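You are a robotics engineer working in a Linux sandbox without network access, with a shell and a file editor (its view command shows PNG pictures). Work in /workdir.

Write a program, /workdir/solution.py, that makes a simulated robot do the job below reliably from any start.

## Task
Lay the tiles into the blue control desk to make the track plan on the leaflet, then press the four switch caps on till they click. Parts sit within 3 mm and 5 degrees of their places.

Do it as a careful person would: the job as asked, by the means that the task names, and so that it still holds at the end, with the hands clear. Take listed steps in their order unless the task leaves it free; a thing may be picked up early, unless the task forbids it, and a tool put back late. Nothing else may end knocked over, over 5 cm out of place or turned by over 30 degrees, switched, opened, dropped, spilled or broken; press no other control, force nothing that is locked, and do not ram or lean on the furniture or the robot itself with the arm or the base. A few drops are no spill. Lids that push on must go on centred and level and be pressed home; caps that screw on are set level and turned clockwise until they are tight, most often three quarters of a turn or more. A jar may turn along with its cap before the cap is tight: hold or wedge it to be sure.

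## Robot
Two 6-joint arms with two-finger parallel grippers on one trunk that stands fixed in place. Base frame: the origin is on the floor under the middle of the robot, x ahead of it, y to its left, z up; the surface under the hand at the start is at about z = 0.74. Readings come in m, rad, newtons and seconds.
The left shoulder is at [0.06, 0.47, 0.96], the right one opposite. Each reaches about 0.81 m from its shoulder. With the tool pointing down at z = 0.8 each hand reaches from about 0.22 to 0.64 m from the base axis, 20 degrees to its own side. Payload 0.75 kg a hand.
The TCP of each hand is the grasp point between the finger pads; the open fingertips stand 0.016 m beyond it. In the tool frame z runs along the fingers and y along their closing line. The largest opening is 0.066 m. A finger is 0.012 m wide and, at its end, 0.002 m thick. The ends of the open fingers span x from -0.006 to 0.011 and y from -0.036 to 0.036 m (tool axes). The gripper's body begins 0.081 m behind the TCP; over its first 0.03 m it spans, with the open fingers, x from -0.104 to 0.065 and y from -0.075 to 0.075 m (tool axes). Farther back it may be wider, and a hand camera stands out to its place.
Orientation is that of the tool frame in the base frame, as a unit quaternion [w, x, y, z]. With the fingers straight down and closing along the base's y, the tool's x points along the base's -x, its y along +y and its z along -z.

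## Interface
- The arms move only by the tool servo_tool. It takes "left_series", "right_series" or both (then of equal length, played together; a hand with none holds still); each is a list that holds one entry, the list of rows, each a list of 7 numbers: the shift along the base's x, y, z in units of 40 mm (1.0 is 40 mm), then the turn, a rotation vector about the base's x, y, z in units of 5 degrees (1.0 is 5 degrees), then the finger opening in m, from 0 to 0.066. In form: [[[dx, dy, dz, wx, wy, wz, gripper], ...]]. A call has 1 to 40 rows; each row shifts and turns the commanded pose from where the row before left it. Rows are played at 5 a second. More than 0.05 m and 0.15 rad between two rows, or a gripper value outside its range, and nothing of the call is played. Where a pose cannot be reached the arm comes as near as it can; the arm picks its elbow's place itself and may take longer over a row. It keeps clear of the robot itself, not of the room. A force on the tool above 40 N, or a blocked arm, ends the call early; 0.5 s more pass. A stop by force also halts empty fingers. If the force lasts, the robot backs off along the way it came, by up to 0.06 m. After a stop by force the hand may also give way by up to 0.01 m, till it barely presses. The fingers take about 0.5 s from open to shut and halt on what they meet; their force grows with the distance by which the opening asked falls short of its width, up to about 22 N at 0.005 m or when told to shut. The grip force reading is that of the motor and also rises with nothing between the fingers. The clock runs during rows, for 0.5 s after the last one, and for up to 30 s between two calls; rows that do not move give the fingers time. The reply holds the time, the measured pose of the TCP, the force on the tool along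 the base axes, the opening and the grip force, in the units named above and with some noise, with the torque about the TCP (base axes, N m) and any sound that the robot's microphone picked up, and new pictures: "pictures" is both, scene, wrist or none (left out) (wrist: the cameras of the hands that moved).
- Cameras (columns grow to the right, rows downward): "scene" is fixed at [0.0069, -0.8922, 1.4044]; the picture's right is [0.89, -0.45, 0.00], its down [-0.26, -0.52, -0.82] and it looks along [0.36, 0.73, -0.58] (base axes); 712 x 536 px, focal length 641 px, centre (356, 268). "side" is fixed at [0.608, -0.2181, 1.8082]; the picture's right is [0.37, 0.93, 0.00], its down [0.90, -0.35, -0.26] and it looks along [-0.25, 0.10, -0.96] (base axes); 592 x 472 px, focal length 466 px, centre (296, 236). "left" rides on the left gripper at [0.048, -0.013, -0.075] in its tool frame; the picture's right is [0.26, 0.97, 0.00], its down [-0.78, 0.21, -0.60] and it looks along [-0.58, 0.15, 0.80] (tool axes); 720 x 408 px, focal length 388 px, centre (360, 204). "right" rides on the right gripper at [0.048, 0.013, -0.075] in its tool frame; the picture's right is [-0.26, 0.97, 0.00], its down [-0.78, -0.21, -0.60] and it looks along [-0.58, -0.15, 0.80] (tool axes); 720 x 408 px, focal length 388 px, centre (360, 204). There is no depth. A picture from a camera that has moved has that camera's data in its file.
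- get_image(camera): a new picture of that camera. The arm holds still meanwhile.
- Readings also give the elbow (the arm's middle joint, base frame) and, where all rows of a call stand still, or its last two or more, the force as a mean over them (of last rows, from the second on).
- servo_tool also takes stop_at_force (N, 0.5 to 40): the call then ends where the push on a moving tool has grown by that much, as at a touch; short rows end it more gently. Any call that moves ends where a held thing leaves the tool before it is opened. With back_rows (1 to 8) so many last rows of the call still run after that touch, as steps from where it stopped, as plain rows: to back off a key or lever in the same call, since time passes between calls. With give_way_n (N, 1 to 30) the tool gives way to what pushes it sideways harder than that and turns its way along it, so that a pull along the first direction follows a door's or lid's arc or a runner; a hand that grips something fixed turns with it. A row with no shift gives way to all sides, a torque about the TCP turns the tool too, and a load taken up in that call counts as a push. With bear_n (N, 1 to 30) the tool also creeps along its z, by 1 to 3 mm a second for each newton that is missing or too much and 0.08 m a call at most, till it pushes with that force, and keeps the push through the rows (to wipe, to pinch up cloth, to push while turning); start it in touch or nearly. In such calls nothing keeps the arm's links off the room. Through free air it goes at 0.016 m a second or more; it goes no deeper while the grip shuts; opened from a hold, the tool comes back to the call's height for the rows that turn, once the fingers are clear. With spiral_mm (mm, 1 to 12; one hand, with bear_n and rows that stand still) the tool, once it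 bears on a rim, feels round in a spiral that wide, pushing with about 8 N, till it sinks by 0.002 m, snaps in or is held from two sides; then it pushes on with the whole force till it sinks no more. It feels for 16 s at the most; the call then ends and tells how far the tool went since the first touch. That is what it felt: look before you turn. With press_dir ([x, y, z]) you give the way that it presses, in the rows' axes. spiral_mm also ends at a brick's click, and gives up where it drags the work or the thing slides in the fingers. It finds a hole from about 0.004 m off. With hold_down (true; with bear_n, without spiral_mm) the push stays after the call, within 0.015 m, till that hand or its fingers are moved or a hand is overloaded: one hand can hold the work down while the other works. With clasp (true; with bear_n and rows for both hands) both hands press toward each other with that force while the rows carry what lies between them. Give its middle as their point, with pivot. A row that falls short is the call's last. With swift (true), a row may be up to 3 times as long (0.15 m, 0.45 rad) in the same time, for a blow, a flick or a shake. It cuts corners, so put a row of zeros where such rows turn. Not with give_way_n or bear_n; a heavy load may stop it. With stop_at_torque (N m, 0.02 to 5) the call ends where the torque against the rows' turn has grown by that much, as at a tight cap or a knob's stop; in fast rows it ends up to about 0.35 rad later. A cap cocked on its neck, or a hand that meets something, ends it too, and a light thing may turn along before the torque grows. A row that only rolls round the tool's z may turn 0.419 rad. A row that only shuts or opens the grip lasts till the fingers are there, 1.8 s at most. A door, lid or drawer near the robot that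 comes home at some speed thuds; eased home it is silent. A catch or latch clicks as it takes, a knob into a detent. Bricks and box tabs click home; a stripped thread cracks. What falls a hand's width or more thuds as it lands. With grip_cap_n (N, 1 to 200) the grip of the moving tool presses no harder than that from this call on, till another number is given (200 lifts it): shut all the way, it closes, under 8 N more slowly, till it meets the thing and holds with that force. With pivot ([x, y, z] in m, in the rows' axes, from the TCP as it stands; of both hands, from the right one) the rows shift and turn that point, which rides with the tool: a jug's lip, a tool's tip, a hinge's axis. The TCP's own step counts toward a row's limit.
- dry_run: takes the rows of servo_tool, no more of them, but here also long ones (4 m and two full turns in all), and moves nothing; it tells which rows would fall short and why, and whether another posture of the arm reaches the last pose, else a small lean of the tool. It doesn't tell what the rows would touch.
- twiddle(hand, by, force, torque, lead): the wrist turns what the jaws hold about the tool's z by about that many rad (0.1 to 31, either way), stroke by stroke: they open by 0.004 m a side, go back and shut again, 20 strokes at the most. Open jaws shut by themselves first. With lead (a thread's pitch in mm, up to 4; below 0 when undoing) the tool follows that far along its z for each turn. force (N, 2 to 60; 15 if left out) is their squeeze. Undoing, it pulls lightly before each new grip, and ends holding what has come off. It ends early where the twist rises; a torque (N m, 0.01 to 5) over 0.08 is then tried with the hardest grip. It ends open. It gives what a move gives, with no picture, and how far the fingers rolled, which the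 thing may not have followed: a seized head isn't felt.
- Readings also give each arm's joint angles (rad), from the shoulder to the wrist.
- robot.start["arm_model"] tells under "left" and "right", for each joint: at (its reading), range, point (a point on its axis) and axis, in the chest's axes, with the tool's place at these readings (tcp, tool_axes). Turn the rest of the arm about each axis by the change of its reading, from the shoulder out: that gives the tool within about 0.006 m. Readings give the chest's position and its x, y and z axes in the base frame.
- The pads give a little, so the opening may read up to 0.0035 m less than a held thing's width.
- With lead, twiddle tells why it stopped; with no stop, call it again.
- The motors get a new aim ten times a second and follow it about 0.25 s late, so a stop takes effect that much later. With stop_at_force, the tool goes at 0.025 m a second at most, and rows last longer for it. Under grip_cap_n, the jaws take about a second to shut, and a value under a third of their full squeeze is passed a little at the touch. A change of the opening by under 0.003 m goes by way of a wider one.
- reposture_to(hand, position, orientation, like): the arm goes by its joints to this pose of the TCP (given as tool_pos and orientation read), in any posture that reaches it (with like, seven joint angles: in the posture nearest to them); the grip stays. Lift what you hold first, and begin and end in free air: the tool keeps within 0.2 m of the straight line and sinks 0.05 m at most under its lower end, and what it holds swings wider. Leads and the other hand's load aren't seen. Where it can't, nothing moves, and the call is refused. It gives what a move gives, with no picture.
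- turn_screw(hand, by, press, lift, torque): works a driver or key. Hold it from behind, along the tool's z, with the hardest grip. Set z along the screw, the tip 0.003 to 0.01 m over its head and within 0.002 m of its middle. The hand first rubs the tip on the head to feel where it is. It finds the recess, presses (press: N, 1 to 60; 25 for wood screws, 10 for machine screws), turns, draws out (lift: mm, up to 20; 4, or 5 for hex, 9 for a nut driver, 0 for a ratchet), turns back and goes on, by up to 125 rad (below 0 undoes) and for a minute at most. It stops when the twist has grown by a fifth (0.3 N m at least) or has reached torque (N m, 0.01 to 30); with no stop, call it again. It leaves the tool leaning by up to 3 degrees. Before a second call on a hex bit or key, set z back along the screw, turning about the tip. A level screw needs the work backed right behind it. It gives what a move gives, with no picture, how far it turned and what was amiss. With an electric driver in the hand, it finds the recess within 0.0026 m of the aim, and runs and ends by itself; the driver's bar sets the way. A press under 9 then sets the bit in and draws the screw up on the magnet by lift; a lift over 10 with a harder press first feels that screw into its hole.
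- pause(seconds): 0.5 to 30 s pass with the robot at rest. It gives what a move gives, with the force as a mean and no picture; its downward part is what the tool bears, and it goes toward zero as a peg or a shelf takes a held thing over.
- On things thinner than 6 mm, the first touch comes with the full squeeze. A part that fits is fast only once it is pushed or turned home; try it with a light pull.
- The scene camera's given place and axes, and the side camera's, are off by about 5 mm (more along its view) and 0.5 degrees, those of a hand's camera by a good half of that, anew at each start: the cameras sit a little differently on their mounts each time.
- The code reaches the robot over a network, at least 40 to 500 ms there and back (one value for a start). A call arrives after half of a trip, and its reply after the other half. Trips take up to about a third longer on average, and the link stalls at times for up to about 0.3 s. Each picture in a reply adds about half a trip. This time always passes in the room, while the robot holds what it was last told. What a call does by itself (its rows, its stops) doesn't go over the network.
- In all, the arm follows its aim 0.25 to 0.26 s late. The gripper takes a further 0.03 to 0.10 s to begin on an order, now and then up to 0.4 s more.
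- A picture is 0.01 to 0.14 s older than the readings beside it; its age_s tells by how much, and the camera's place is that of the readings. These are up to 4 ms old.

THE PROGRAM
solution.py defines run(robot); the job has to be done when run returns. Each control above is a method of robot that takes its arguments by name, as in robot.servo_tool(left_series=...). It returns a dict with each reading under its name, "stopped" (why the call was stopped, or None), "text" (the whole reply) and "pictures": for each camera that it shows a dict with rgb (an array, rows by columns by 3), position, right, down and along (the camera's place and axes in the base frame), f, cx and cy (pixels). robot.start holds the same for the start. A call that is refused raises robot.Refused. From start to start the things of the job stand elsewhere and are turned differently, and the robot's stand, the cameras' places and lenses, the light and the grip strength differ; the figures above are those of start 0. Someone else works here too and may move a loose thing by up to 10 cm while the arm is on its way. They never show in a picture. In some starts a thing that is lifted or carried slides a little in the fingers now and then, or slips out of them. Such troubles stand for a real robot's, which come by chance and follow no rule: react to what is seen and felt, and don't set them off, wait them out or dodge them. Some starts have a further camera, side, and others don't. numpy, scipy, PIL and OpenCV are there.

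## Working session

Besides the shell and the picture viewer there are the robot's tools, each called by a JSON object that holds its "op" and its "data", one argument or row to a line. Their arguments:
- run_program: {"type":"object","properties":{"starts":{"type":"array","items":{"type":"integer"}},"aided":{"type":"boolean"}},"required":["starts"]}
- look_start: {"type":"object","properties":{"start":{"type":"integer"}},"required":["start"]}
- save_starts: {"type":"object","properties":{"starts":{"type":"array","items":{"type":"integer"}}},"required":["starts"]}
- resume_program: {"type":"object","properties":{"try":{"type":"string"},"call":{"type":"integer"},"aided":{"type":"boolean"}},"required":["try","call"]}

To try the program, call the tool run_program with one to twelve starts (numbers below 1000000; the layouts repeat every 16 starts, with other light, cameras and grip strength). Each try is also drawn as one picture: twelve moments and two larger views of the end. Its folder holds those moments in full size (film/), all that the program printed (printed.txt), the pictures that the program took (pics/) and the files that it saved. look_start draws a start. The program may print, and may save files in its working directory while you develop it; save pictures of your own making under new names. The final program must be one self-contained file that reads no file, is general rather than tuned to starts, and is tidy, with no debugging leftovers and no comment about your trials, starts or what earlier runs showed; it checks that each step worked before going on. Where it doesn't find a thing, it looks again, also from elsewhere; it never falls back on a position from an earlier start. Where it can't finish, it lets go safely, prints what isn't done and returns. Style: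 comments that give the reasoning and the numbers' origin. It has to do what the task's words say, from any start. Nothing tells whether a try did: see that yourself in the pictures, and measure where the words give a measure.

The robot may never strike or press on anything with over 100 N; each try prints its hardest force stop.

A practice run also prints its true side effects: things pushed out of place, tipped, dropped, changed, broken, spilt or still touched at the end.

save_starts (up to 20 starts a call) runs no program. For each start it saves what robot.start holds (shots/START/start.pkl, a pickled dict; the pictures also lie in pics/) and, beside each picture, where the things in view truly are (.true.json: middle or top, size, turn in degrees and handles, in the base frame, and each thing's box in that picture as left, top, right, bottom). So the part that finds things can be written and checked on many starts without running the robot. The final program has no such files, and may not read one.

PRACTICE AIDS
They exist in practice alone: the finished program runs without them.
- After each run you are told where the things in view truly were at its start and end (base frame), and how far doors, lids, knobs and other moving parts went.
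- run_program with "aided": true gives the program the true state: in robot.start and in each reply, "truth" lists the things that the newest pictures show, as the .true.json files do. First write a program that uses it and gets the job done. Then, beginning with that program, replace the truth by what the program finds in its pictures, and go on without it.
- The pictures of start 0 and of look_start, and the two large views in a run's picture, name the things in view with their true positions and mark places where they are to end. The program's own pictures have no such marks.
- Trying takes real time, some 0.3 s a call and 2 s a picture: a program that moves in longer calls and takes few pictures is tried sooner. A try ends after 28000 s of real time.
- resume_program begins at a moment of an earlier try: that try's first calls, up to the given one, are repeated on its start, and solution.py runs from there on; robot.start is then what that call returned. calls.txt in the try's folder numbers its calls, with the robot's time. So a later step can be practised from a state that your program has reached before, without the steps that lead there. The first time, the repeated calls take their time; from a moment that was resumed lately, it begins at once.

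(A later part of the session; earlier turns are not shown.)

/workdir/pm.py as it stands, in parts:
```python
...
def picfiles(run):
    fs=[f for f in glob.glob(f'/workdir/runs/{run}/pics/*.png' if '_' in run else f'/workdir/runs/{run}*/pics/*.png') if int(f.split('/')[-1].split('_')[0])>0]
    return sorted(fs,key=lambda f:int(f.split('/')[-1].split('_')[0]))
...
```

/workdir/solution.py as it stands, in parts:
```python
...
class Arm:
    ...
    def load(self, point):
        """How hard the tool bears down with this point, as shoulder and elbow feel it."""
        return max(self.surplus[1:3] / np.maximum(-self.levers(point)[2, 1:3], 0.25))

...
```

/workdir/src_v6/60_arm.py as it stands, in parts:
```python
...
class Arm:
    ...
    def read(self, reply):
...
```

{"op": "run_program", "data": {
  "starts": [3000,3001,3002,3003,3004,3005,3006,3007,3008,3009,3010,3011]
}}

```text
start 3000: the program ran to its end; ended at 975 s after 578 calls; force stops 0; side effects: none; picture: runs/026_start3000/film.png
truly, at the start (base frame, m): buffer stop tile middle [0.344, -0.442, 0.751], turned 111.0 degrees; platform tile middle [0.541, 0.037, 0.751], turned 58.0 degrees; curve tile middle [0.6, -0.413, 0.751], turned 86.0 degrees; engine shed tile middle [0.522, 0.134, 0.751], turned 49.0 degrees; signal tile middle [0.284, -0.328, 0.751], turned -30.0 degrees; points tile middle [0.454, -0.366, 0.751], turned 41.0 degrees; points tile middle [0.319, -0.091, 0.751], turned 111.0 degrees; mirrored points tile middle [0.303, -0.245, 0.751], turned -86.0 degrees; blank tile middle [0.712, -0.398, 0.751], turned 4.0 degrees; curve tile middle [0.442, 0.021, 0.751], turned 80.0 degrees; straight tile middle [0.321, 0.046, 0.751], turned -113.0 degrees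; turntable tile middle [0.403, -0.514, 0.751], turned 99.0 degrees; black switch cap middle [0.63, 0.16, 0.748], turned 22.0 degrees; black switch cap middle [0.497, -0.539, 0.748], turned -45.0 degrees; black switch cap middle [0.522, -0.473, 0.748], turned -14.0 degrees; green switch cap middle [0.336, 0.138, 0.748], turned -62.0 degrees
truly, at the end (base frame, m): buffer stop tile middle [0.531, -0.086, 0.765], turned 90.0 degrees; platform tile middle [0.531, -0.132, 0.765], turned -90.0 degrees; curve tile middle [0.531, -0.178, 0.765], turned 0.0 degrees; engine shed tile middle [0.531, -0.224, 0.765], turned 0.0 degrees; signal tile middle [0.485, -0.086, 0.765], turned -90.0 degrees; points tile middle [0.485, -0.132, 0.765], turned -90.0 degrees; points tile middle [0.485, -0.178, 0.765], turned 90.0 degrees; mirrored points tile middle [0.485, -0.224, 0.765], turned -90.0 degrees; blank tile middle [0.439, -0.086, 0.765], turned -90.0 degrees; curve tile middle [0.439, -0.132, 0.765], turned -180.0 degrees; straight tile middle [0.439, -0.178, 0.765], turned 90.0 degrees; turntable tile middle [0.439, -0.224, 0.765], turned -90.0 degrees; black switch cap middle [0.485, -0.224, 0.785], turned 94.0 degrees; black switch cap middle [0.485, -0.178, 0.785], turned -48.0 degrees; black switch cap middle [0.485, -0.132, 0.785], turned 30.0 degrees; green switch cap middle [0.439, -0.224, 0.786], turned -149.0 degrees
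The tiles are laid and the four caps have clicked on.

start 3001: the program ran to its end; ended at 1098 s after 585 calls; force stops 0; side effects: none; picture: runs/026_start3001/film.png
truly, at the start (base frame, m): buffer stop tile middle [0.245, -0.199, 0.751], turned -151.0 degrees; platform tile middle [0.423, 0.0, 0.751], turned -176.0 degrees; curve tile middle [0.485, -0.528, 0.751], turned -14.0 degrees; engine shed tile middle [0.459, 0.082, 0.751], turned -72.0 degrees; signal tile middle [0.233, 0.022, 0.751], turned -169.0 degrees; points tile middle [0.301, -0.468, 0.751], turned -126.0 degrees; points tile middle [0.425, 0.162, 0.751], turned 1.0 degrees; mirrored points tile middle [0.389, -0.407, 0.751], turned 81.0 degrees; blank tile middle [0.412, -0.322, 0.751], turned -63.0 degrees; curve tile middle [0.251, -0.129, 0.751], turned -87.0 degrees; straight tile middle [0.327, 0.105, 0.751], turned 18.0 degrees; turntable tile middle [0.334, -0.331, 0.751], turned -36.0 degrees; black switch cap middle [0.502, -0.041, 0.748], turned -20.0 degrees; black switch cap middle [0.459, -0.466, 0.748], turned -103.0 degrees; black switch cap middle [0.198, -0.274, 0.748], turned -58.0 degrees; green switch cap middle [0.392, 0.095, 0.748], turned -86.0 degrees
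truly, at the end (base frame, m): buffer stop tile middle [0.431, -0.086, 0.765], turned 90.0 degrees; platform tile middle [0.431, -0.132, 0.765], turned -90.0 degrees; curve tile middle [0.431, -0.178, 0.765], turned 0.0 degrees; engine shed tile middle [0.431, -0.224, 0.765], turned 0.0 degrees; signal tile middle [0.385, -0.086, 0.765], turned -90.0 degrees; points tile middle [0.385, -0.132, 0.765], turned -90.0 degrees; points tile middle [0.385, -0.178, 0.765], turned 90.0 degrees; mirrored points tile middle [0.385, -0.224, 0.765], turned -90.0 degrees; blank tile middle [0.339, -0.086, 0.765], turned 180.0 degrees; curve tile middle [0.339, -0.132, 0.765], turned 180.0 degrees; straight tile middle [0.339, -0.178, 0.765], turned 90.0 degrees; turntable tile middle [0.339, -0.224, 0.765], turned -90.0 degrees; black switch cap middle [0.385, -0.178, 0.785], turned -65.0 degrees; black switch cap middle [0.385, -0.132, 0.786], turned -14.0 degrees; black switch cap middle [0.385, -0.224, 0.785], turned 47.0 degrees; green switch cap middle [0.339, -0.224, 0.785], turned 159.0 degrees
The tiles are laid and the four caps have clicked on.

start 3002: the program ran to its end; ended at 1006 s after 613 calls; force stops 0; side effects: none; picture: runs/026_start3002/film.png
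truly, at the start (base frame, m): buffer stop tile middle [0.377, -0.394, 0.751], turned -155.0 degrees; platform tile middle [0.463, 0.128, 0.751], turned -139.0 degrees; curve tile middle [0.329, -0.484, 0.751], turned 68.0 degrees; engine shed tile middle [0.673, 0.24, 0.751], turned -93.0 degrees; signal tile middle [0.294, -0.107, 0.751], turned 169.0 degrees; points tile middle [0.252, -0.274, 0.751], turned -41.0 degrees; points tile middle [0.617, 0.169, 0.751], turned -128.0 degrees; mirrored points tile middle [0.389, -0.287, 0.751], turned 80.0 degrees; blank tile middle [0.5, -0.273, 0.751], turned -33.0 degrees; curve tile middle [0.292, 0.131, 0.751], turned 104.0 degrees; straight tile middle [0.365, 0.046, 0.751], turned 0.0 degrees; turntable tile middle [0.303, -0.187, 0.751], turned -172.0 degrees; black switch cap middle [0.371, 0.105, 0.748], turned -96.0 degrees; black switch cap middle [0.627, -0.408, 0.748], turned -7.0 degrees; black switch cap middle [0.473, -0.565, 0.748], turned -81.0 degrees; green switch cap middle [0.55, 0.12, 0.748], turned -99.0 degrees
truly, at the end (base frame, m): buffer stop tile middle [0.481, -0.036, 0.765], turned 90.0 degrees; platform tile middle [0.481, -0.082, 0.765], turned -90.0 degrees; curve tile middle [0.481, -0.128, 0.765], turned 0.0 degrees; engine shed tile middle [0.481, -0.174, 0.765], turned 0.0 degrees; signal tile middle [0.435, -0.036, 0.765], turned -90.0 degrees; points tile middle [0.435, -0.082, 0.765], turned -90.0 degrees; points tile middle [0.435, -0.128, 0.765], turned 90.0 degrees; mirrored points tile middle [0.435, -0.174, 0.765], turned -90.0 degrees; blank tile middle [0.389, -0.036, 0.765], turned 180.0 degrees; curve tile middle [0.389, -0.082, 0.765], turned -180.0 degrees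; straight tile middle [0.389, -0.128, 0.765], turned 90.0 degrees; turntable tile middle [0.389, -0.174, 0.765], turned -90.0 degrees; black switch cap middle [0.435, -0.128, 0.785], turned -66.0 degrees; black switch cap middle [0.435, -0.174, 0.785], turned -94.0 degrees; black switch cap middle [0.435, -0.082, 0.785], turned -34.0 degrees; green switch cap middle [0.389, -0.174, 0.785], turned -63.0 degrees
The tiles are laid and the four caps have clicked on.

start 3003: the program ran to its end; ended at 962 s after 625 calls; force stops 0; side effects: none; picture: runs/026_start3003/film.png
truly, at the start (base frame, m): buffer stop tile middle [0.257, -0.264, 0.751], turned 11.0 degrees; platform tile middle [0.493, 0.051, 0.751], turned 105.0 degrees; curve tile middle [0.443, -0.386, 0.751], turned 87.0 degrees; engine shed tile middle [0.467, 0.184, 0.751], turned -119.0 degrees; signal tile middle [0.278, -0.093, 0.751], turned 175.0 degrees; points tile middle [0.511, -0.553, 0.751], turned 3.0 degrees; points tile middle [0.652, 0.219, 0.751], turned -124.0 degrees; mirrored points tile middle [0.282, -0.165, 0.751], turned -115.0 degrees; blank tile middle [0.58, -0.413, 0.751], turned -99.0 degrees; curve tile middle [0.362, 0.19, 0.751], turned 64.0 degrees; straight tile middle [0.347, 0.075, 0.751], turned -38.0 degrees; turntable tile middle [0.457, -0.459, 0.751], turned 52.0 degrees; black switch cap middle [0.621, 0.122, 0.748], turned -15.0 degrees; black switch cap middle [0.618, -0.473, 0.748], turned -93.0 degrees; black switch cap middle [0.553, -0.152, 0.748], turned 3.0 degrees; green switch cap middle [0.41, 0.083, 0.748], turned 13.0 degrees
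truly, at the end (base frame, m): buffer stop tile middle [0.481, -0.036, 0.765], turned 90.0 degrees; platform tile middle [0.481, -0.082, 0.765], turned -90.0 degrees; curve tile middle [0.481, -0.128, 0.765], turned 0.0 degrees; engine shed tile middle [0.481, -0.174, 0.765], turned 0.0 degrees; signal tile middle [0.435, -0.036, 0.765], turned -90.0 degrees; points tile middle [0.435, -0.082, 0.765], turned -90.0 degrees; points tile middle [0.435, -0.128, 0.765], turned 90.0 degrees; mirrored points tile middle [0.435, -0.174, 0.765], turned -90.0 degrees; blank tile middle [0.389, -0.036, 0.765], turned 0.0 degrees; curve tile middle [0.389, -0.082, 0.765], turned 180.0 degrees; straight tile middle [0.389, -0.128, 0.765], turned -90.0 degrees; turntable tile middle [0.389, -0.174, 0.765], turned -90.0 degrees; black switch cap middle [0.435, -0.174, 0.785], turned 150.0 degrees; black switch cap middle [0.435, -0.128, 0.786], turned -64.0 degrees; black switch cap middle [0.435, -0.082, 0.785], turned -12.0 degrees; green switch cap middle [0.389, -0.174, 0.785], turned 86.0 degrees
The tiles are laid and the four caps have clicked on.

start 3004: the program ran to its end; ended at 1171 s after 614 calls; force stops 0; side effects: none; picture: runs/026_start3004/film.png
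truly, at the start (base frame, m): buffer stop tile middle [0.626, -0.327, 0.751], turned -157.0 degrees; platform tile middle [0.374, 0.161, 0.751], turned 163.0 degrees; curve tile middle [0.269, -0.276, 0.751], turned 94.0 degrees; engine shed tile middle [0.519, 0.204, 0.751], turned -177.0 degrees; signal tile middle [0.239, 0.035, 0.751], turned 177.0 degrees; points tile middle [0.471, -0.297, 0.751], turned 71.0 degrees; points tile middle [0.689, 0.318, 0.751], turned -58.0 degrees; mirrored points tile middle [0.31, 0.255, 0.751], turned 168.0 degrees; blank tile middle [0.336, -0.202, 0.751], turned -82.0 degrees; curve tile middle [0.483, 0.308, 0.751], turned 20.0 degrees; straight tile middle [0.264, 0.125, 0.751], turned 109.0 degrees; turntable tile middle [0.397, -0.397, 0.751], turned 39.0 degrees; black switch cap middle [0.436, 0.245, 0.748], turned -81.0 degrees; black switch cap middle [0.449, -0.173, 0.748], turned -85.0 degrees; black switch cap middle [0.546, -0.282, 0.748], turned -126.0 degrees; green switch cap middle [0.553, 0.024, 0.748], turned -164.0 degrees
truly, at the end (base frame, m): buffer stop tile middle [0.481, 0.064, 0.765], turned 90.0 degrees; platform tile middle [0.481, 0.018, 0.765], turned -90.0 degrees; curve tile middle [0.481, -0.028, 0.765], turned 0.0 degrees; engine shed tile middle [0.481, -0.074, 0.765], turned 0.0 degrees; signal tile middle [0.435, 0.064, 0.765], turned -90.0 degrees; points tile middle [0.435, 0.018, 0.765], turned -90.0 degrees; points tile middle [0.435, -0.028, 0.765], turned 90.0 degrees; mirrored points tile middle [0.435, -0.074, 0.765], turned -90.0 degrees; blank tile middle [0.389, 0.064, 0.765], turned -180.0 degrees; curve tile middle [0.389, 0.018, 0.765], turned -180.0 degrees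; straight tile middle [0.389, -0.028, 0.765], turned -90.0 degrees; turntable tile middle [0.389, -0.074, 0.765], turned -90.0 degrees; black switch cap middle [0.435, 0.018, 0.785], turned -50.0 degrees; black switch cap middle [0.435, -0.028, 0.786], turned 34.0 degrees; black switch cap middle [0.435, -0.074, 0.785], turned -108.0 degrees; green switch cap middle [0.389, -0.074, 0.785], turned 135.0 degrees
The tiles are laid and the four caps have clicked on.

start 3005: the program ran to its end; ended at 1084 s after 611 calls; force stops 0; side effects: none; picture: runs/026_start3005/film.png
truly, at the start (base frame, m): buffer stop tile middle [0.385, -0.25, 0.751], turned -107.0 degrees; platform tile middle [0.361, 0.115, 0.751], turned -134.0 degrees; curve tile middle [0.29, -0.231, 0.751], turned 177.0 degrees; engine shed tile middle [0.456, 0.243, 0.751], turned 59.0 degrees; signal tile middle [0.233, 0.006, 0.751], turned 31.0 degrees; points tile middle [0.465, -0.255, 0.751], turned -80.0 degrees; points tile middle [0.483, 0.099, 0.751], turned -1.0 degrees; mirrored points tile middle [0.223, -0.091, 0.751], turned 70.0 degrees; blank tile middle [0.669, -0.35, 0.751], turned -144.0 degrees; curve tile middle [0.561, 0.223, 0.751], turned -131.0 degrees; straight tile middle [0.312, 0.199, 0.751], turned -139.0 degrees; turntable tile middle [0.351, -0.376, 0.751], turned 102.0 degrees; black switch cap middle [0.264, 0.133, 0.748], turned 112.0 degrees; black switch cap middle [0.609, -0.325, 0.748], turned 173.0 degrees; black switch cap middle [0.435, -0.341, 0.748], turned 79.0 degrees; green switch cap middle [0.379, 0.198, 0.748], turned 55.0 degrees
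truly, at the end (base frame, m): buffer stop tile middle [0.432, 0.013, 0.765], turned 90.0 degrees; platform tile middle [0.432, -0.033, 0.765], turned -90.0 degrees; curve tile middle [0.432, -0.079, 0.765], turned 0.0 degrees; engine shed tile middle [0.432, -0.125, 0.765], turned 0.0 degrees; signal tile middle [0.386, 0.013, 0.765], turned -90.0 degrees; points tile middle [0.386, -0.033, 0.765], turned -90.0 degrees; points tile middle [0.386, -0.079, 0.765], turned 90.0 degrees; mirrored points tile middle [0.386, -0.125, 0.765], turned -90.0 degrees; blank tile middle [0.34, 0.013, 0.765], turned -180.0 degrees; curve tile middle [0.34, -0.033, 0.765], turned -180.0 degrees; straight tile middle [0.34, -0.079, 0.765], turned -90.0 degrees; turntable tile middle [0.34, -0.125, 0.765], turned -90.0 degrees; black switch cap middle [0.386, -0.125, 0.785], turned -51.0 degrees; black switch cap middle [0.386, -0.079, 0.785], turned -171.0 degrees; black switch cap middle [0.386, -0.033, 0.785], turned 171.0 degrees; green switch cap middle [0.34, -0.125, 0.785], turned -64.0 degrees
The tiles are laid and the four caps have clicked on.

start 3006: the program ran to its end; ended at 1164 s after 694 calls; force stops 0; side effects: none; picture: runs/026_start3006/film.png
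truly, at the start (base frame, m): buffer stop tile middle [0.355, -0.272, 0.751], turned -134.0 degrees; platform tile middle [0.425, 0.204, 0.751], turned 167.0 degrees; curve tile middle [0.522, -0.336, 0.751], turned 140.0 degrees; engine shed tile middle [0.589, 0.159, 0.751], turned -88.0 degrees; signal tile middle [0.309, 0.041, 0.751], turned 172.0 degrees; points tile middle [0.316, -0.347, 0.751], turned -180.0 degrees; points tile middle [0.559, 0.237, 0.751], turned 20.0 degrees; mirrored points tile middle [0.318, -0.156, 0.751], turned -130.0 degrees; blank tile middle [0.6, -0.333, 0.751], turned -62.0 degrees; curve tile middle [0.492, 0.221, 0.751], turned -180.0 degrees; straight tile middle [0.417, 0.118, 0.751], turned -100.0 degrees; turntable tile middle [0.434, -0.442, 0.751], turned -129.0 degrees; black switch cap middle [0.655, 0.258, 0.748], turned 87.0 degrees; black switch cap middle [0.569, -0.264, 0.748], turned 78.0 degrees; black switch cap middle [0.599, -0.172, 0.748], turned -67.0 degrees; green switch cap middle [0.454, 0.285, 0.748], turned -159.0 degrees
truly, at the end (base frame, m): buffer stop tile middle [0.532, 0.013, 0.765], turned 90.0 degrees; platform tile middle [0.532, -0.033, 0.765], turned -90.0 degrees; curve tile middle [0.532, -0.079, 0.765], turned 0.0 degrees; engine shed tile middle [0.532, -0.125, 0.765], turned 0.0 degrees; signal tile middle [0.486, 0.013, 0.765], turned -90.0 degrees; points tile middle [0.486, -0.033, 0.765], turned -90.0 degrees; points tile middle [0.486, -0.079, 0.765], turned 90.0 degrees; mirrored points tile middle [0.486, -0.125, 0.765], turned -90.0 degrees; blank tile middle [0.44, 0.013, 0.765], turned -90.0 degrees; curve tile middle [0.44, -0.033, 0.765], turned -180.0 degrees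; straight tile middle [0.44, -0.079, 0.765], turned -90.0 degrees; turntable tile middle [0.44, -0.125, 0.765], turned -91.0 degrees; black switch cap middle [0.486, -0.125, 0.785], turned 86.0 degrees; black switch cap middle [0.486, -0.033, 0.785], turned 108.0 degrees; black switch cap middle [0.486, -0.079, 0.785], turned 38.0 degrees; green switch cap middle [0.44, -0.125, 0.785], turned 111.0 degrees
The tiles are laid and the four caps have clicked on.

start 3007: the program ran to its end; ended at 1232 s after 643 calls; force stops 0; side effects: none; picture: runs/026_start3007/film.png
truly, at the start (base frame, m): buffer stop tile middle [0.498, -0.323, 0.751], turned 141.0 degrees; platform tile middle [0.591, 0.256, 0.751], turned -106.0 degrees; curve tile middle [0.325, -0.504, 0.751], turned 1.0 degrees; engine shed tile middle [0.43, 0.06, 0.751], turned 85.0 degrees; signal tile middle [0.375, 0.13, 0.751], turned 104.0 degrees; points tile middle [0.37, -0.258, 0.751], turned -89.0 degrees; points tile middle [0.285, 0.163, 0.751], turned 104.0 degrees; mirrored points tile middle [0.237, -0.304, 0.751], turned -144.0 degrees; blank tile middle [0.693, -0.444, 0.751], turned -122.0 degrees; curve tile middle [0.308, 0.052, 0.751], turned 171.0 degrees; straight tile middle [0.491, 0.215, 0.751], turned -3.0 degrees; turntable tile middle [0.607, -0.375, 0.751], turned 19.0 degrees; black switch cap middle [0.494, 0.07, 0.748], turned -110.0 degrees; black switch cap middle [0.584, -0.489, 0.748], turned 107.0 degrees; black switch cap middle [0.296, -0.11, 0.748], turned 166.0 degrees; green switch cap middle [0.681, 0.159, 0.748], turned 63.0 degrees
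truly, at the end (base frame, m): buffer stop tile middle [0.481, -0.036, 0.765], turned 90.0 degrees; platform tile middle [0.481, -0.082, 0.765], turned -90.0 degrees; curve tile middle [0.481, -0.128, 0.765], turned 0.0 degrees; engine shed tile middle [0.481, -0.174, 0.765], turned 0.0 degrees; signal tile middle [0.435, -0.036, 0.765], turned -90.0 degrees; points tile middle [0.435, -0.082, 0.765], turned -90.0 degrees; points tile middle [0.435, -0.128, 0.765], turned 90.0 degrees; mirrored points tile middle [0.435, -0.174, 0.765], turned -90.0 degrees; blank tile middle [0.389, -0.036, 0.765], turned -90.0 degrees; curve tile middle [0.389, -0.082, 0.765], turned -180.0 degrees; straight tile middle [0.389, -0.128, 0.765], turned -90.0 degrees; turntable tile middle [0.389, -0.174, 0.765], turned -90.0 degrees; black switch cap middle [0.435, -0.174, 0.785], turned -95.0 degrees; black switch cap middle [0.435, -0.128, 0.785], turned -58.0 degrees; black switch cap middle [0.435, -0.082, 0.785], turned 108.0 degrees; green switch cap middle [0.389, -0.174, 0.785], turned 32.0 degrees
The tiles are laid and the four caps have clicked on.

start 3008: the program ran to its end; ended at 1085 s after 576 calls; force stops 0; side effects: none; picture: runs/026_start3008/film.png
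truly, at the start (base frame, m): buffer stop tile middle [0.372, -0.448, 0.751], turned -139.0 degrees; platform tile middle [0.55, 0.155, 0.751], turned 4.0 degrees; curve tile middle [0.458, -0.379, 0.751], turned 88.0 degrees; engine shed tile middle [0.632, 0.145, 0.751], turned 136.0 degrees; signal tile middle [0.297, 0.02, 0.751], turned -169.0 degrees; points tile middle [0.629, -0.421, 0.751], turned -179.0 degrees; points tile middle [0.478, 0.006, 0.751], turned -49.0 degrees; mirrored points tile middle [0.253, -0.096, 0.751], turned -100.0 degrees; blank tile middle [0.456, -0.481, 0.751], turned 76.0 degrees; curve tile middle [0.307, 0.095, 0.751], turned 80.0 degrees; straight tile middle [0.403, 0.134, 0.751], turned -120.0 degrees; turntable tile middle [0.37, -0.33, 0.751], turned 12.0 degrees; black switch cap middle [0.309, -0.148, 0.748], turned -178.0 degrees; black switch cap middle [0.422, -0.556, 0.748], turned 11.0 degrees; black switch cap middle [0.577, -0.474, 0.748], turned 152.0 degrees; green switch cap middle [0.452, 0.068, 0.748], turned -103.0 degrees
truly, at the end (base frame, m): buffer stop tile middle [0.481, -0.086, 0.765], turned 90.0 degrees; platform tile middle [0.481, -0.132, 0.765], turned -90.0 degrees; curve tile middle [0.481, -0.178, 0.765], turned 0.0 degrees; engine shed tile middle [0.481, -0.224, 0.765], turned 0.0 degrees; signal tile middle [0.435, -0.086, 0.765], turned -90.0 degrees; points tile middle [0.435, -0.132, 0.765], turned -90.0 degrees; points tile middle [0.435, -0.178, 0.765], turned 90.0 degrees; mirrored points tile middle [0.435, -0.224, 0.765], turned -90.0 degrees; blank tile middle [0.389, -0.086, 0.765], turned 90.0 degrees; curve tile middle [0.389, -0.132, 0.765], turned 180.0 degrees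; straight tile middle [0.389, -0.178, 0.765], turned 90.0 degrees; turntable tile middle [0.389, -0.224, 0.765], turned -90.0 degrees; black switch cap middle [0.435, -0.132, 0.785], turned -42.0 degrees; black switch cap middle [0.435, -0.224, 0.785], turned -103.0 degrees; black switch cap middle [0.435, -0.178, 0.785], turned 2.0 degrees; green switch cap middle [0.389, -0.224, 0.785], turned -162.0 degrees
The tiles are laid and the four caps have clicked on.

start 3009: the program ran to its end; ended at 1186 s after 582 calls; force stops 0; side effects: none; picture: runs/026_start3009/film.png
truly, at the start (base frame, m): buffer stop tile middle [0.256, -0.216, 0.751], turned -27.0 degrees; platform tile middle [0.432, 0.243, 0.751], turned 92.0 degrees; curve tile middle [0.423, -0.293, 0.751], turned -67.0 degrees; engine shed tile middle [0.459, 0.153, 0.751], turned -145.0 degrees; signal tile middle [0.248, -0.054, 0.751], turned -22.0 degrees; points tile middle [0.261, -0.436, 0.751], turned -129.0 degrees; points tile middle [0.592, 0.181, 0.751], turned 175.0 degrees; mirrored points tile middle [0.33, 0.065, 0.751], turned 167.0 degrees; blank tile middle [0.609, -0.448, 0.751], turned 142.0 degrees; curve tile middle [0.372, 0.171, 0.751], turned 111.0 degrees; straight tile middle [0.215, 0.17, 0.751], turned 94.0 degrees; turntable tile middle [0.343, -0.422, 0.751], turned -27.0 degrees; black switch cap middle [0.291, 0.131, 0.748], turned -17.0 degrees; black switch cap middle [0.292, -0.308, 0.748], turned -166.0 degrees; black switch cap middle [0.487, -0.285, 0.748], turned 37.0 degrees; green switch cap middle [0.419, 0.041, 0.748], turned -44.0 degrees
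truly, at the end (base frame, m): buffer stop tile middle [0.431, -0.036, 0.765], turned 90.0 degrees; platform tile middle [0.431, -0.083, 0.765], turned -90.0 degrees; curve tile middle [0.432, -0.128, 0.765], turned 0.0 degrees; engine shed tile middle [0.431, -0.174, 0.765], turned 0.0 degrees; signal tile middle [0.385, -0.037, 0.765], turned -90.0 degrees; points tile middle [0.385, -0.083, 0.765], turned -90.0 degrees; points tile middle [0.385, -0.128, 0.765], turned 90.0 degrees; mirrored points tile middle [0.386, -0.174, 0.765], turned -90.0 degrees; blank tile middle [0.339, -0.037, 0.765], turned 0.0 degrees; curve tile middle [0.34, -0.083, 0.765], turned 180.0 degrees; straight tile middle [0.34, -0.129, 0.765], turned 90.0 degrees; turntable tile middle [0.34, -0.175, 0.765], turned -90.0 degrees; black switch cap middle [0.386, -0.175, 0.785], turned 43.0 degrees; black switch cap middle [0.386, -0.083, 0.785], turned -75.0 degrees; black switch cap middle [0.386, -0.129, 0.785], turned 124.0 degrees; green switch cap middle [0.34, -0.175, 0.785], turned -29.0 degrees
The tiles are laid and the four caps have clicked on.

start 3010: the program ran to its end; ended at 940 s after 574 calls; force stops 0; side effects: none; picture: runs/026_start3010/film.png
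truly, at the start (base frame, m): buffer stop tile middle [0.261, -0.117, 0.751], turned -1.0 degrees; platform tile middle [0.438, 0.123, 0.751], turned -105.0 degrees; curve tile middle [0.489, -0.474, 0.751], turned 137.0 degrees; engine shed tile middle [0.619, 0.217, 0.751], turned 150.0 degrees; signal tile middle [0.285, 0.021, 0.751], turned 122.0 degrees; points tile middle [0.533, -0.279, 0.751], turned 26.0 degrees; points tile middle [0.445, 0.191, 0.751], turned -176.0 degrees; mirrored points tile middle [0.358, -0.226, 0.751], turned 119.0 degrees; blank tile middle [0.64, -0.342, 0.751], turned 76.0 degrees; curve tile middle [0.493, 0.259, 0.751], turned 85.0 degrees; straight tile middle [0.352, 0.175, 0.751], turned 81.0 degrees; turntable tile middle [0.256, -0.287, 0.751], turned 166.0 degrees; black switch cap middle [0.296, 0.126, 0.748], turned -90.0 degrees; black switch cap middle [0.349, -0.321, 0.748], turned -178.0 degrees; black switch cap middle [0.483, -0.336, 0.748], turned -92.0 degrees; green switch cap middle [0.548, -0.093, 0.748], turned 124.0 degrees
truly, at the end (base frame, m): buffer stop tile middle [0.482, 0.013, 0.765], turned 90.0 degrees; platform tile middle [0.482, -0.033, 0.765], turned -90.0 degrees; curve tile middle [0.482, -0.079, 0.765], turned 0.0 degrees; engine shed tile middle [0.482, -0.125, 0.765], turned 0.0 degrees; signal tile middle [0.436, 0.013, 0.765], turned -90.0 degrees; points tile middle [0.436, -0.033, 0.765], turned -90.0 degrees; points tile middle [0.436, -0.079, 0.765], turned 90.0 degrees; mirrored points tile middle [0.436, -0.125, 0.765], turned -90.0 degrees; blank tile middle [0.39, 0.013, 0.765], turned 0.0 degrees; curve tile middle [0.39, -0.033, 0.765], turned 180.0 degrees; straight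 tile middle [0.39, -0.079, 0.765], turned 90.0 degrees; turntable tile middle [0.39, -0.125, 0.765], turned -90.0 degrees; black switch cap middle [0.436, -0.125, 0.785], turned -44.0 degrees; black switch cap middle [0.436, -0.033, 0.785], turned 62.0 degrees; black switch cap middle [0.436, -0.079, 0.785], turned -136.0 degrees; green switch cap middle [0.39, -0.125, 0.785], turned -86.0 degrees
The tiles are laid and the four caps have clicked on.

start 3011: the program ran to its end; ended at 1195 s after 582 calls; force stops 0; side effects: none; picture: runs/026_start3011/film.png
truly, at the start (base frame, m): buffer stop tile middle [0.464, -0.281, 0.751], turned -115.0 degrees; platform tile middle [0.456, 0.181, 0.751], turned -66.0 degrees; curve tile middle [0.301, -0.246, 0.751], turned 96.0 degrees; engine shed tile middle [0.534, 0.196, 0.751], turned -179.0 degrees; signal tile middle [0.263, 0.077, 0.751], turned -152.0 degrees; points tile middle [0.529, -0.163, 0.751], turned 95.0 degrees; points tile middle [0.487, 0.297, 0.751], turned 135.0 degrees; mirrored points tile middle [0.274, 0.231, 0.751], turned 161.0 degrees; blank tile middle [0.387, -0.205, 0.751], turned 85.0 degrees; curve tile middle [0.604, 0.269, 0.751], turned -104.0 degrees; straight tile middle [0.355, 0.149, 0.751], turned 7.0 degrees; turntable tile middle [0.28, -0.061, 0.751], turned -173.0 degrees; black switch cap middle [0.661, 0.291, 0.748], turned -168.0 degrees; black switch cap middle [0.372, -0.284, 0.748], turned -49.0 degrees; black switch cap middle [0.592, -0.315, 0.748], turned -10.0 degrees; green switch cap middle [0.379, 0.237, 0.748], turned -125.0 degrees
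truly, at the end (base frame, m): buffer stop tile middle [0.481, 0.064, 0.765], turned 90.0 degrees; platform tile middle [0.481, 0.018, 0.765], turned -90.0 degrees; curve tile middle [0.481, -0.028, 0.765], turned 0.0 degrees; engine shed tile middle [0.481, -0.074, 0.765], turned 0.0 degrees; signal tile middle [0.435, 0.064, 0.765], turned -90.0 degrees; points tile middle [0.435, -0.028, 0.765], turned 90.0 degrees; points tile middle [0.435, 0.018, 0.765], turned -90.0 degrees; mirrored points tile middle [0.435, -0.074, 0.765], turned -90.0 degrees; blank tile middle [0.389, 0.064, 0.765], turned 180.0 degrees; curve tile middle [0.389, 0.018, 0.765], turned -180.0 degrees; straight tile middle [0.389, -0.028, 0.765], turned 90.0 degrees; turntable tile middle [0.389, -0.074, 0.765], turned -90.0 degrees; black switch cap middle [0.435, -0.074, 0.786], turned 146.0 degrees; black switch cap middle [0.435, -0.028, 0.786], turned -112.0 degrees; black switch cap middle [0.435, 0.018, 0.785], turned 64.0 degrees; green switch cap middle [0.389, -0.074, 0.785], turned 9.0 degrees
The tiles are laid and the four caps have clicked on.
```

```bash
cd /workdir && cat > t62.py <<'EOF'
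import glob, json, os, sys
for d in sorted(glob.glob('runs/018_start1012')+glob.glob('runs/02[016]_*')):
    fs=sorted(f for f in glob.glob(d+'/pics/*.json') if f.endswith(('_left.json','_right.json')) and not os.path.basename(f).startswith('000'))
    z=[json.load(open(f))['position'][2] for f in fs]
    first=next(i for i,v in enumerate(z) if v<0.93)
    groups=[]
    for i in range(first,len(z)):
        if z[i]>0.945:
            if groups and groups[-1][-1]==i-1: groups[-1].append(i)
            else: groups.append([i])
    print(d[5:], len(fs), [(os.path.basename(fs[g[0]])[:-5], len(g)) for g in groups])
EOF
python3 t62.py; md5sum solution.py final_v6.py runs/026_start3000/solution.py
```

```text
018_start1012 110 [('244_left', 1), ('457_right', 2), ('634_right', 4)]
020_start2002 108 [('453_right', 4), ('622_right', 3)]
020_start2005 124 [('040_left', 14), ('469_right', 3), ('677_right', 4)]
020_start2006 124 [('067_right', 1), ('347_left', 1), ('536_right', 2), ('713_right', 2)]
020_start2007 112 [('452_right', 1), ('614_right', 2)]
020_start2008 116 [('050_left', 7), ('335_right', 1), ('340_right', 1), ('447_right', 2), ('633_right', 2)]
020_start2009 110 [('039_left', 13), ('456_right', 2), ('621_right', 2)]
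020_start2010 127 [('073_right', 1), ('425_right', 2), ('455_right', 1), ('509_right', 3), ('700_right', 2)]
020_start2011 133 [('042_left', 17), ('429_right', 1), ('533_right', 2), ('730_right', 2)]
020_start2012 118 [('477_right', 2), ('649_right', 2)]
020_start2013 111 [('130_right', 1), ('447_right', 4), ('611_right', 2)]
020_start2014 126 [('524_right', 2), ('740_right', 2)]
020_start2015 115 [('042_left', 10), ('208_left', 1), ('457_right', 3), ('651_right', 3)]
021_start2000 120 [('511_right', 3), ('676_right', 2)]
021_start2001 109 [('400_right', 1), ('452_right', 2), ('615_right', 2)]
021_start2003 105 [('438_right', 3), ('611_right', 2)]
021_start2004 107 [('438_right', 2), ('641_right', 2)]
026_start3000 111 [('050_left', 7), ('429_right', 2), ('624_right', 2)]
026_start3001 113 [('040_left', 9), ('309_right', 1), ('469_right', 2), ('636_right', 2)]
026_start3002 119 [('151_right', 1), ('471_right', 3), ('661_right', 2)]
026_start3003 118 [('040_left', 9), ('483_right', 2), ('671_right', 2)]
026_start3004 120 [('472_right', 4), ('662_right', 3)]
026_start3005 118 [('464_right', 4), ('655_right', 4)]
026_start3006 130 [('077_right', 1), ('525_right', 4), ('745_right', 2)]
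026_start3007 131 [('042_left', 19), ('470_right', 3), ('619_right', 9), ('693_right', 2)]
026_start3008 110 [('462_right', 2), ('547_right', 1), ('625_right', 2)]
026_start3009 113 [('215_right', 1), ('455_right', 3), ('627_right', 4)]
026_start3010 108 [('454_right', 3), ('621_right', 2)]
026_start3011 110 [('449_right', 3), ('632_right', 3)]
7a5ac8f12d35da4b8ad4e7e97294e545  solution.py
7a5ac8f12d35da4b8ad4e7e97294e545  final_v6.py
7a5ac8f12d35da4b8ad4e7e97294e545  runs/026_start3000/solution.py
```

```bash
cd /workdir && cat > t63.py <<'EOF'
import glob, os, sys, cv2, numpy as np
def strip(d, key, before, after, w=320):
    fs=sorted(f for f in glob.glob('runs/'+d+'/pics/*.png') if f.endswith(('_left.png','_right.png')))
    i=next(i for i,f in enumerate(fs) if os.path.basename(f).startswith(key))
    out=[]
    for f in fs[i-before:i+after+1]:
        im=cv2.resize(cv2.imread(f),(w,w*408//720),interpolation=cv2.INTER_AREA)
        cv2.putText(im,d[-4:]+' '+os.path.basename(f)[:-4],(3,14),0,0.5,(0,255,255),1); out.append(im)
    return np.hstack(out)
rows=[strip('026_start3001','309',2,2),strip('026_start3002','151',2,2),strip('026_start3006','077',2,2),strip('026_start3008','547',2,2),strip('026_start3009','215',2,2)]
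cv2.imwrite('v/ev026a.png',np.vstack(rows))
s=strip('026_start3007','619',5,14); W=s.shape[1]//4
cv2.imwrite('v/ev026b.png',np.vstack([s[:,i*W:(i+1)*W] for i in range(4)]))
EOF
python3 t63.py
```

```text
(no output)
```

View /workdir/v/ev026a.png

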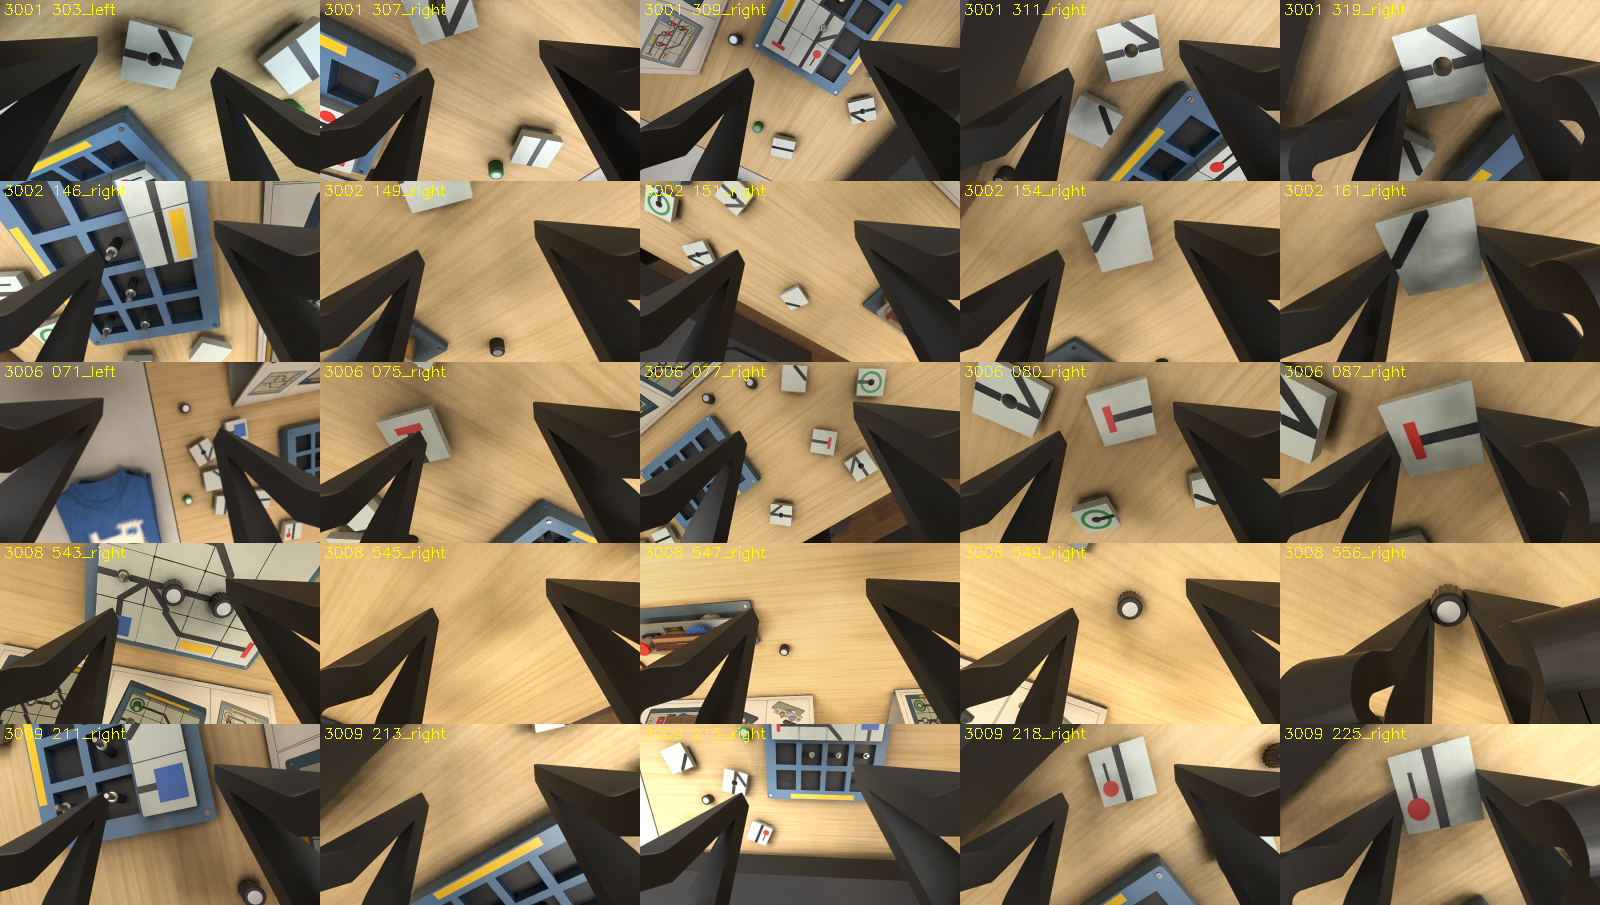

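View /workdir/v/ev026b.png

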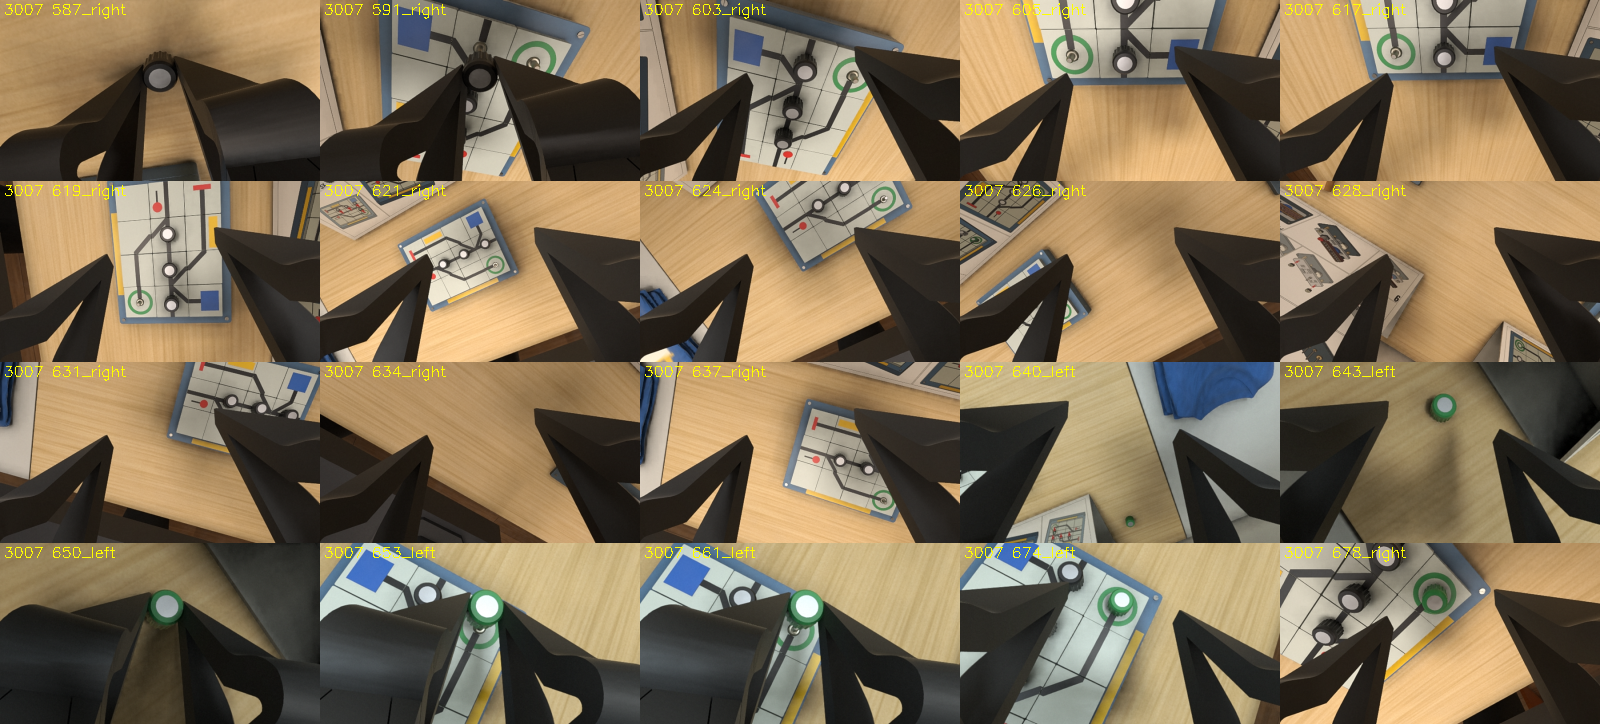

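```bash
cd /workdir && python3 - <<'EOF'
exec(open('t63.py').read().split("rows=[")[0])
ev=[('020_start2006','067'),('020_start2006','347'),('020_start2008','335'),('020_start2010','073'),('020_start2010','425'),('020_start2010','455'),('020_start2011','429'),('020_start2013','130'),('020_start2015','208'),('021_start2001','400')]
cv2.imwrite('v/ev020.png',np.vstack([strip(d,k,3,2,270) for d,k in ev]))
EOF
```

```text
(no output)
```

View /workdir/v/ev020.png

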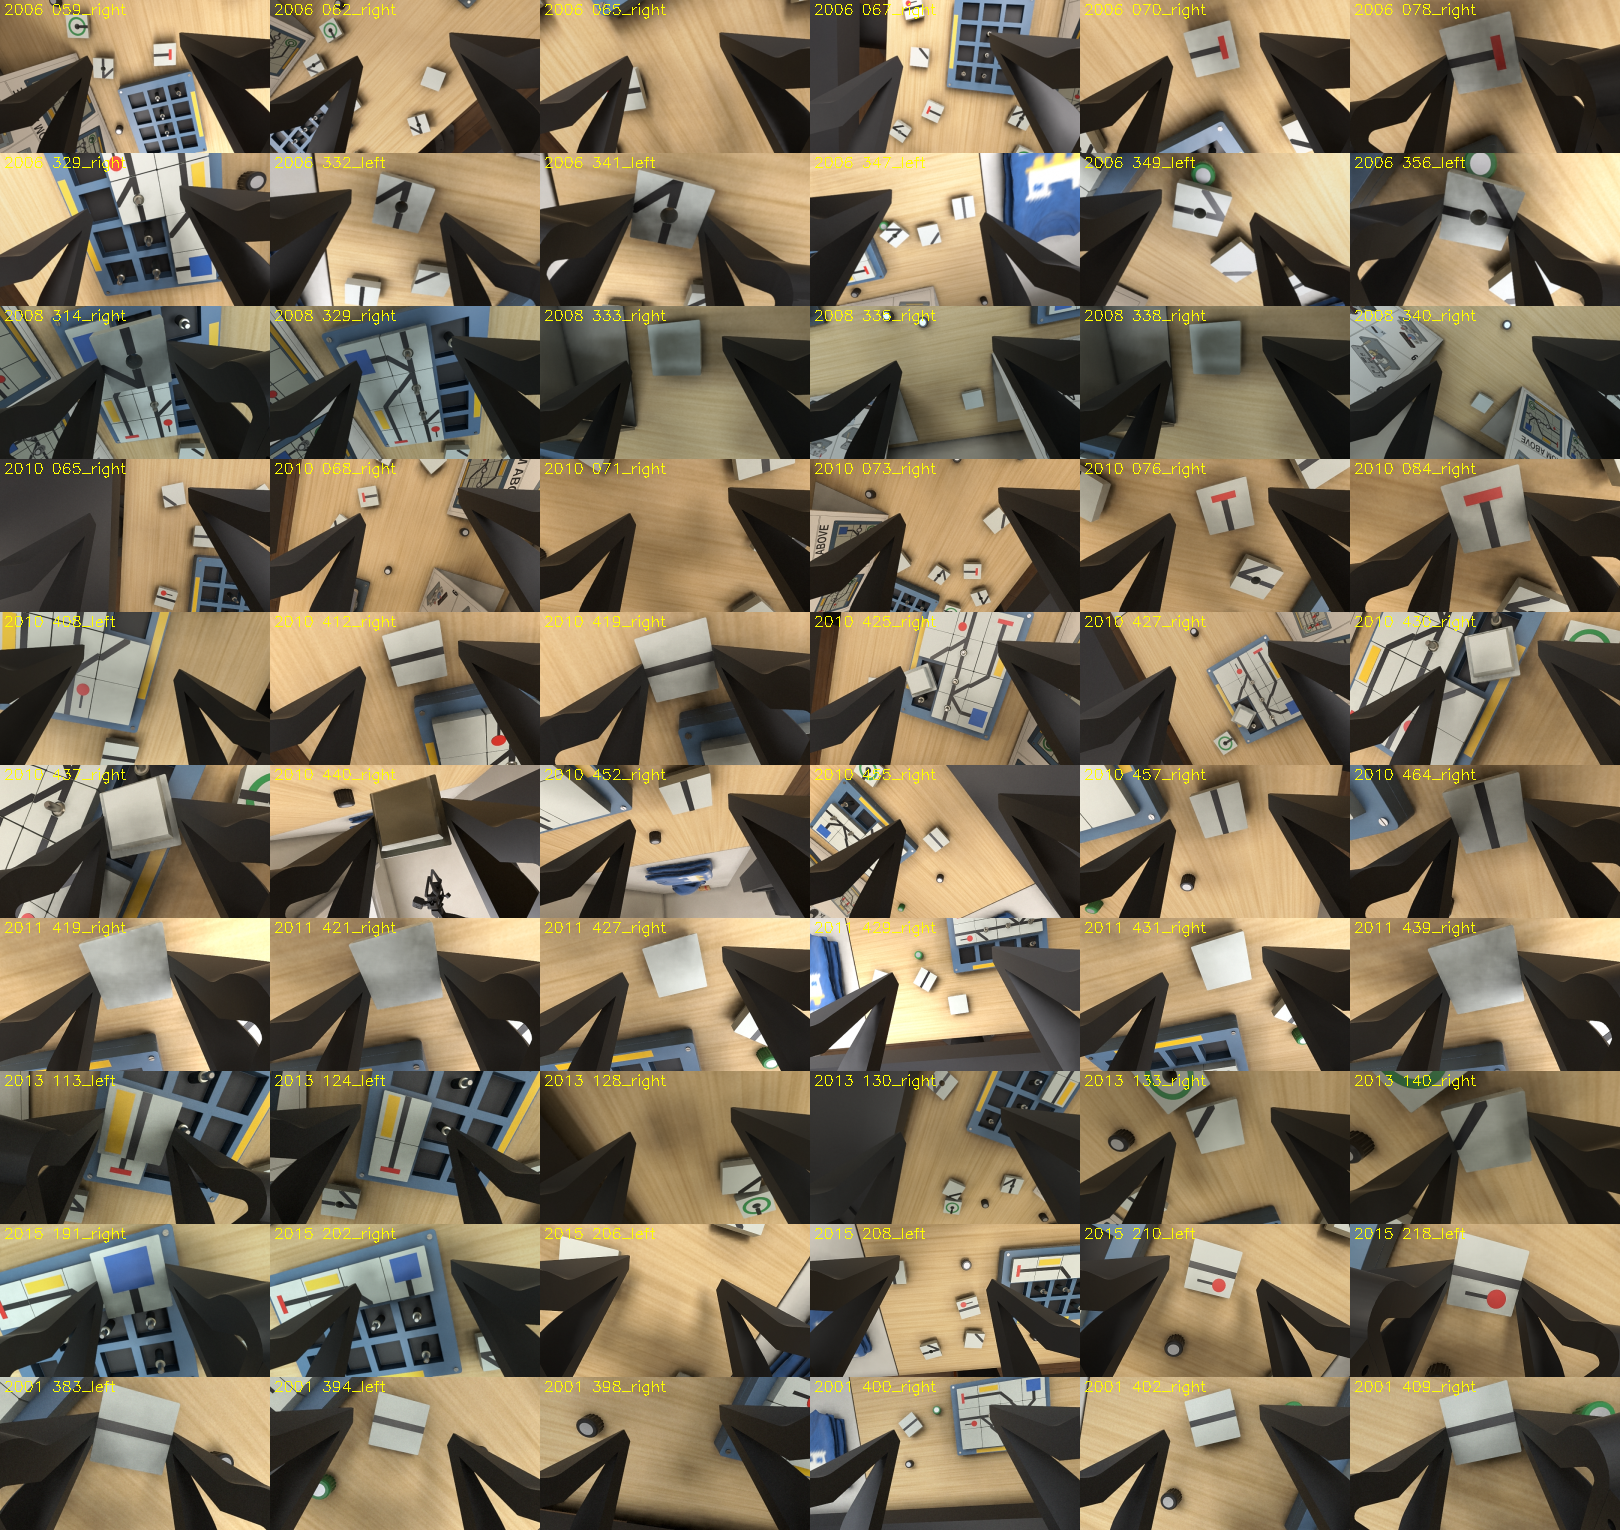

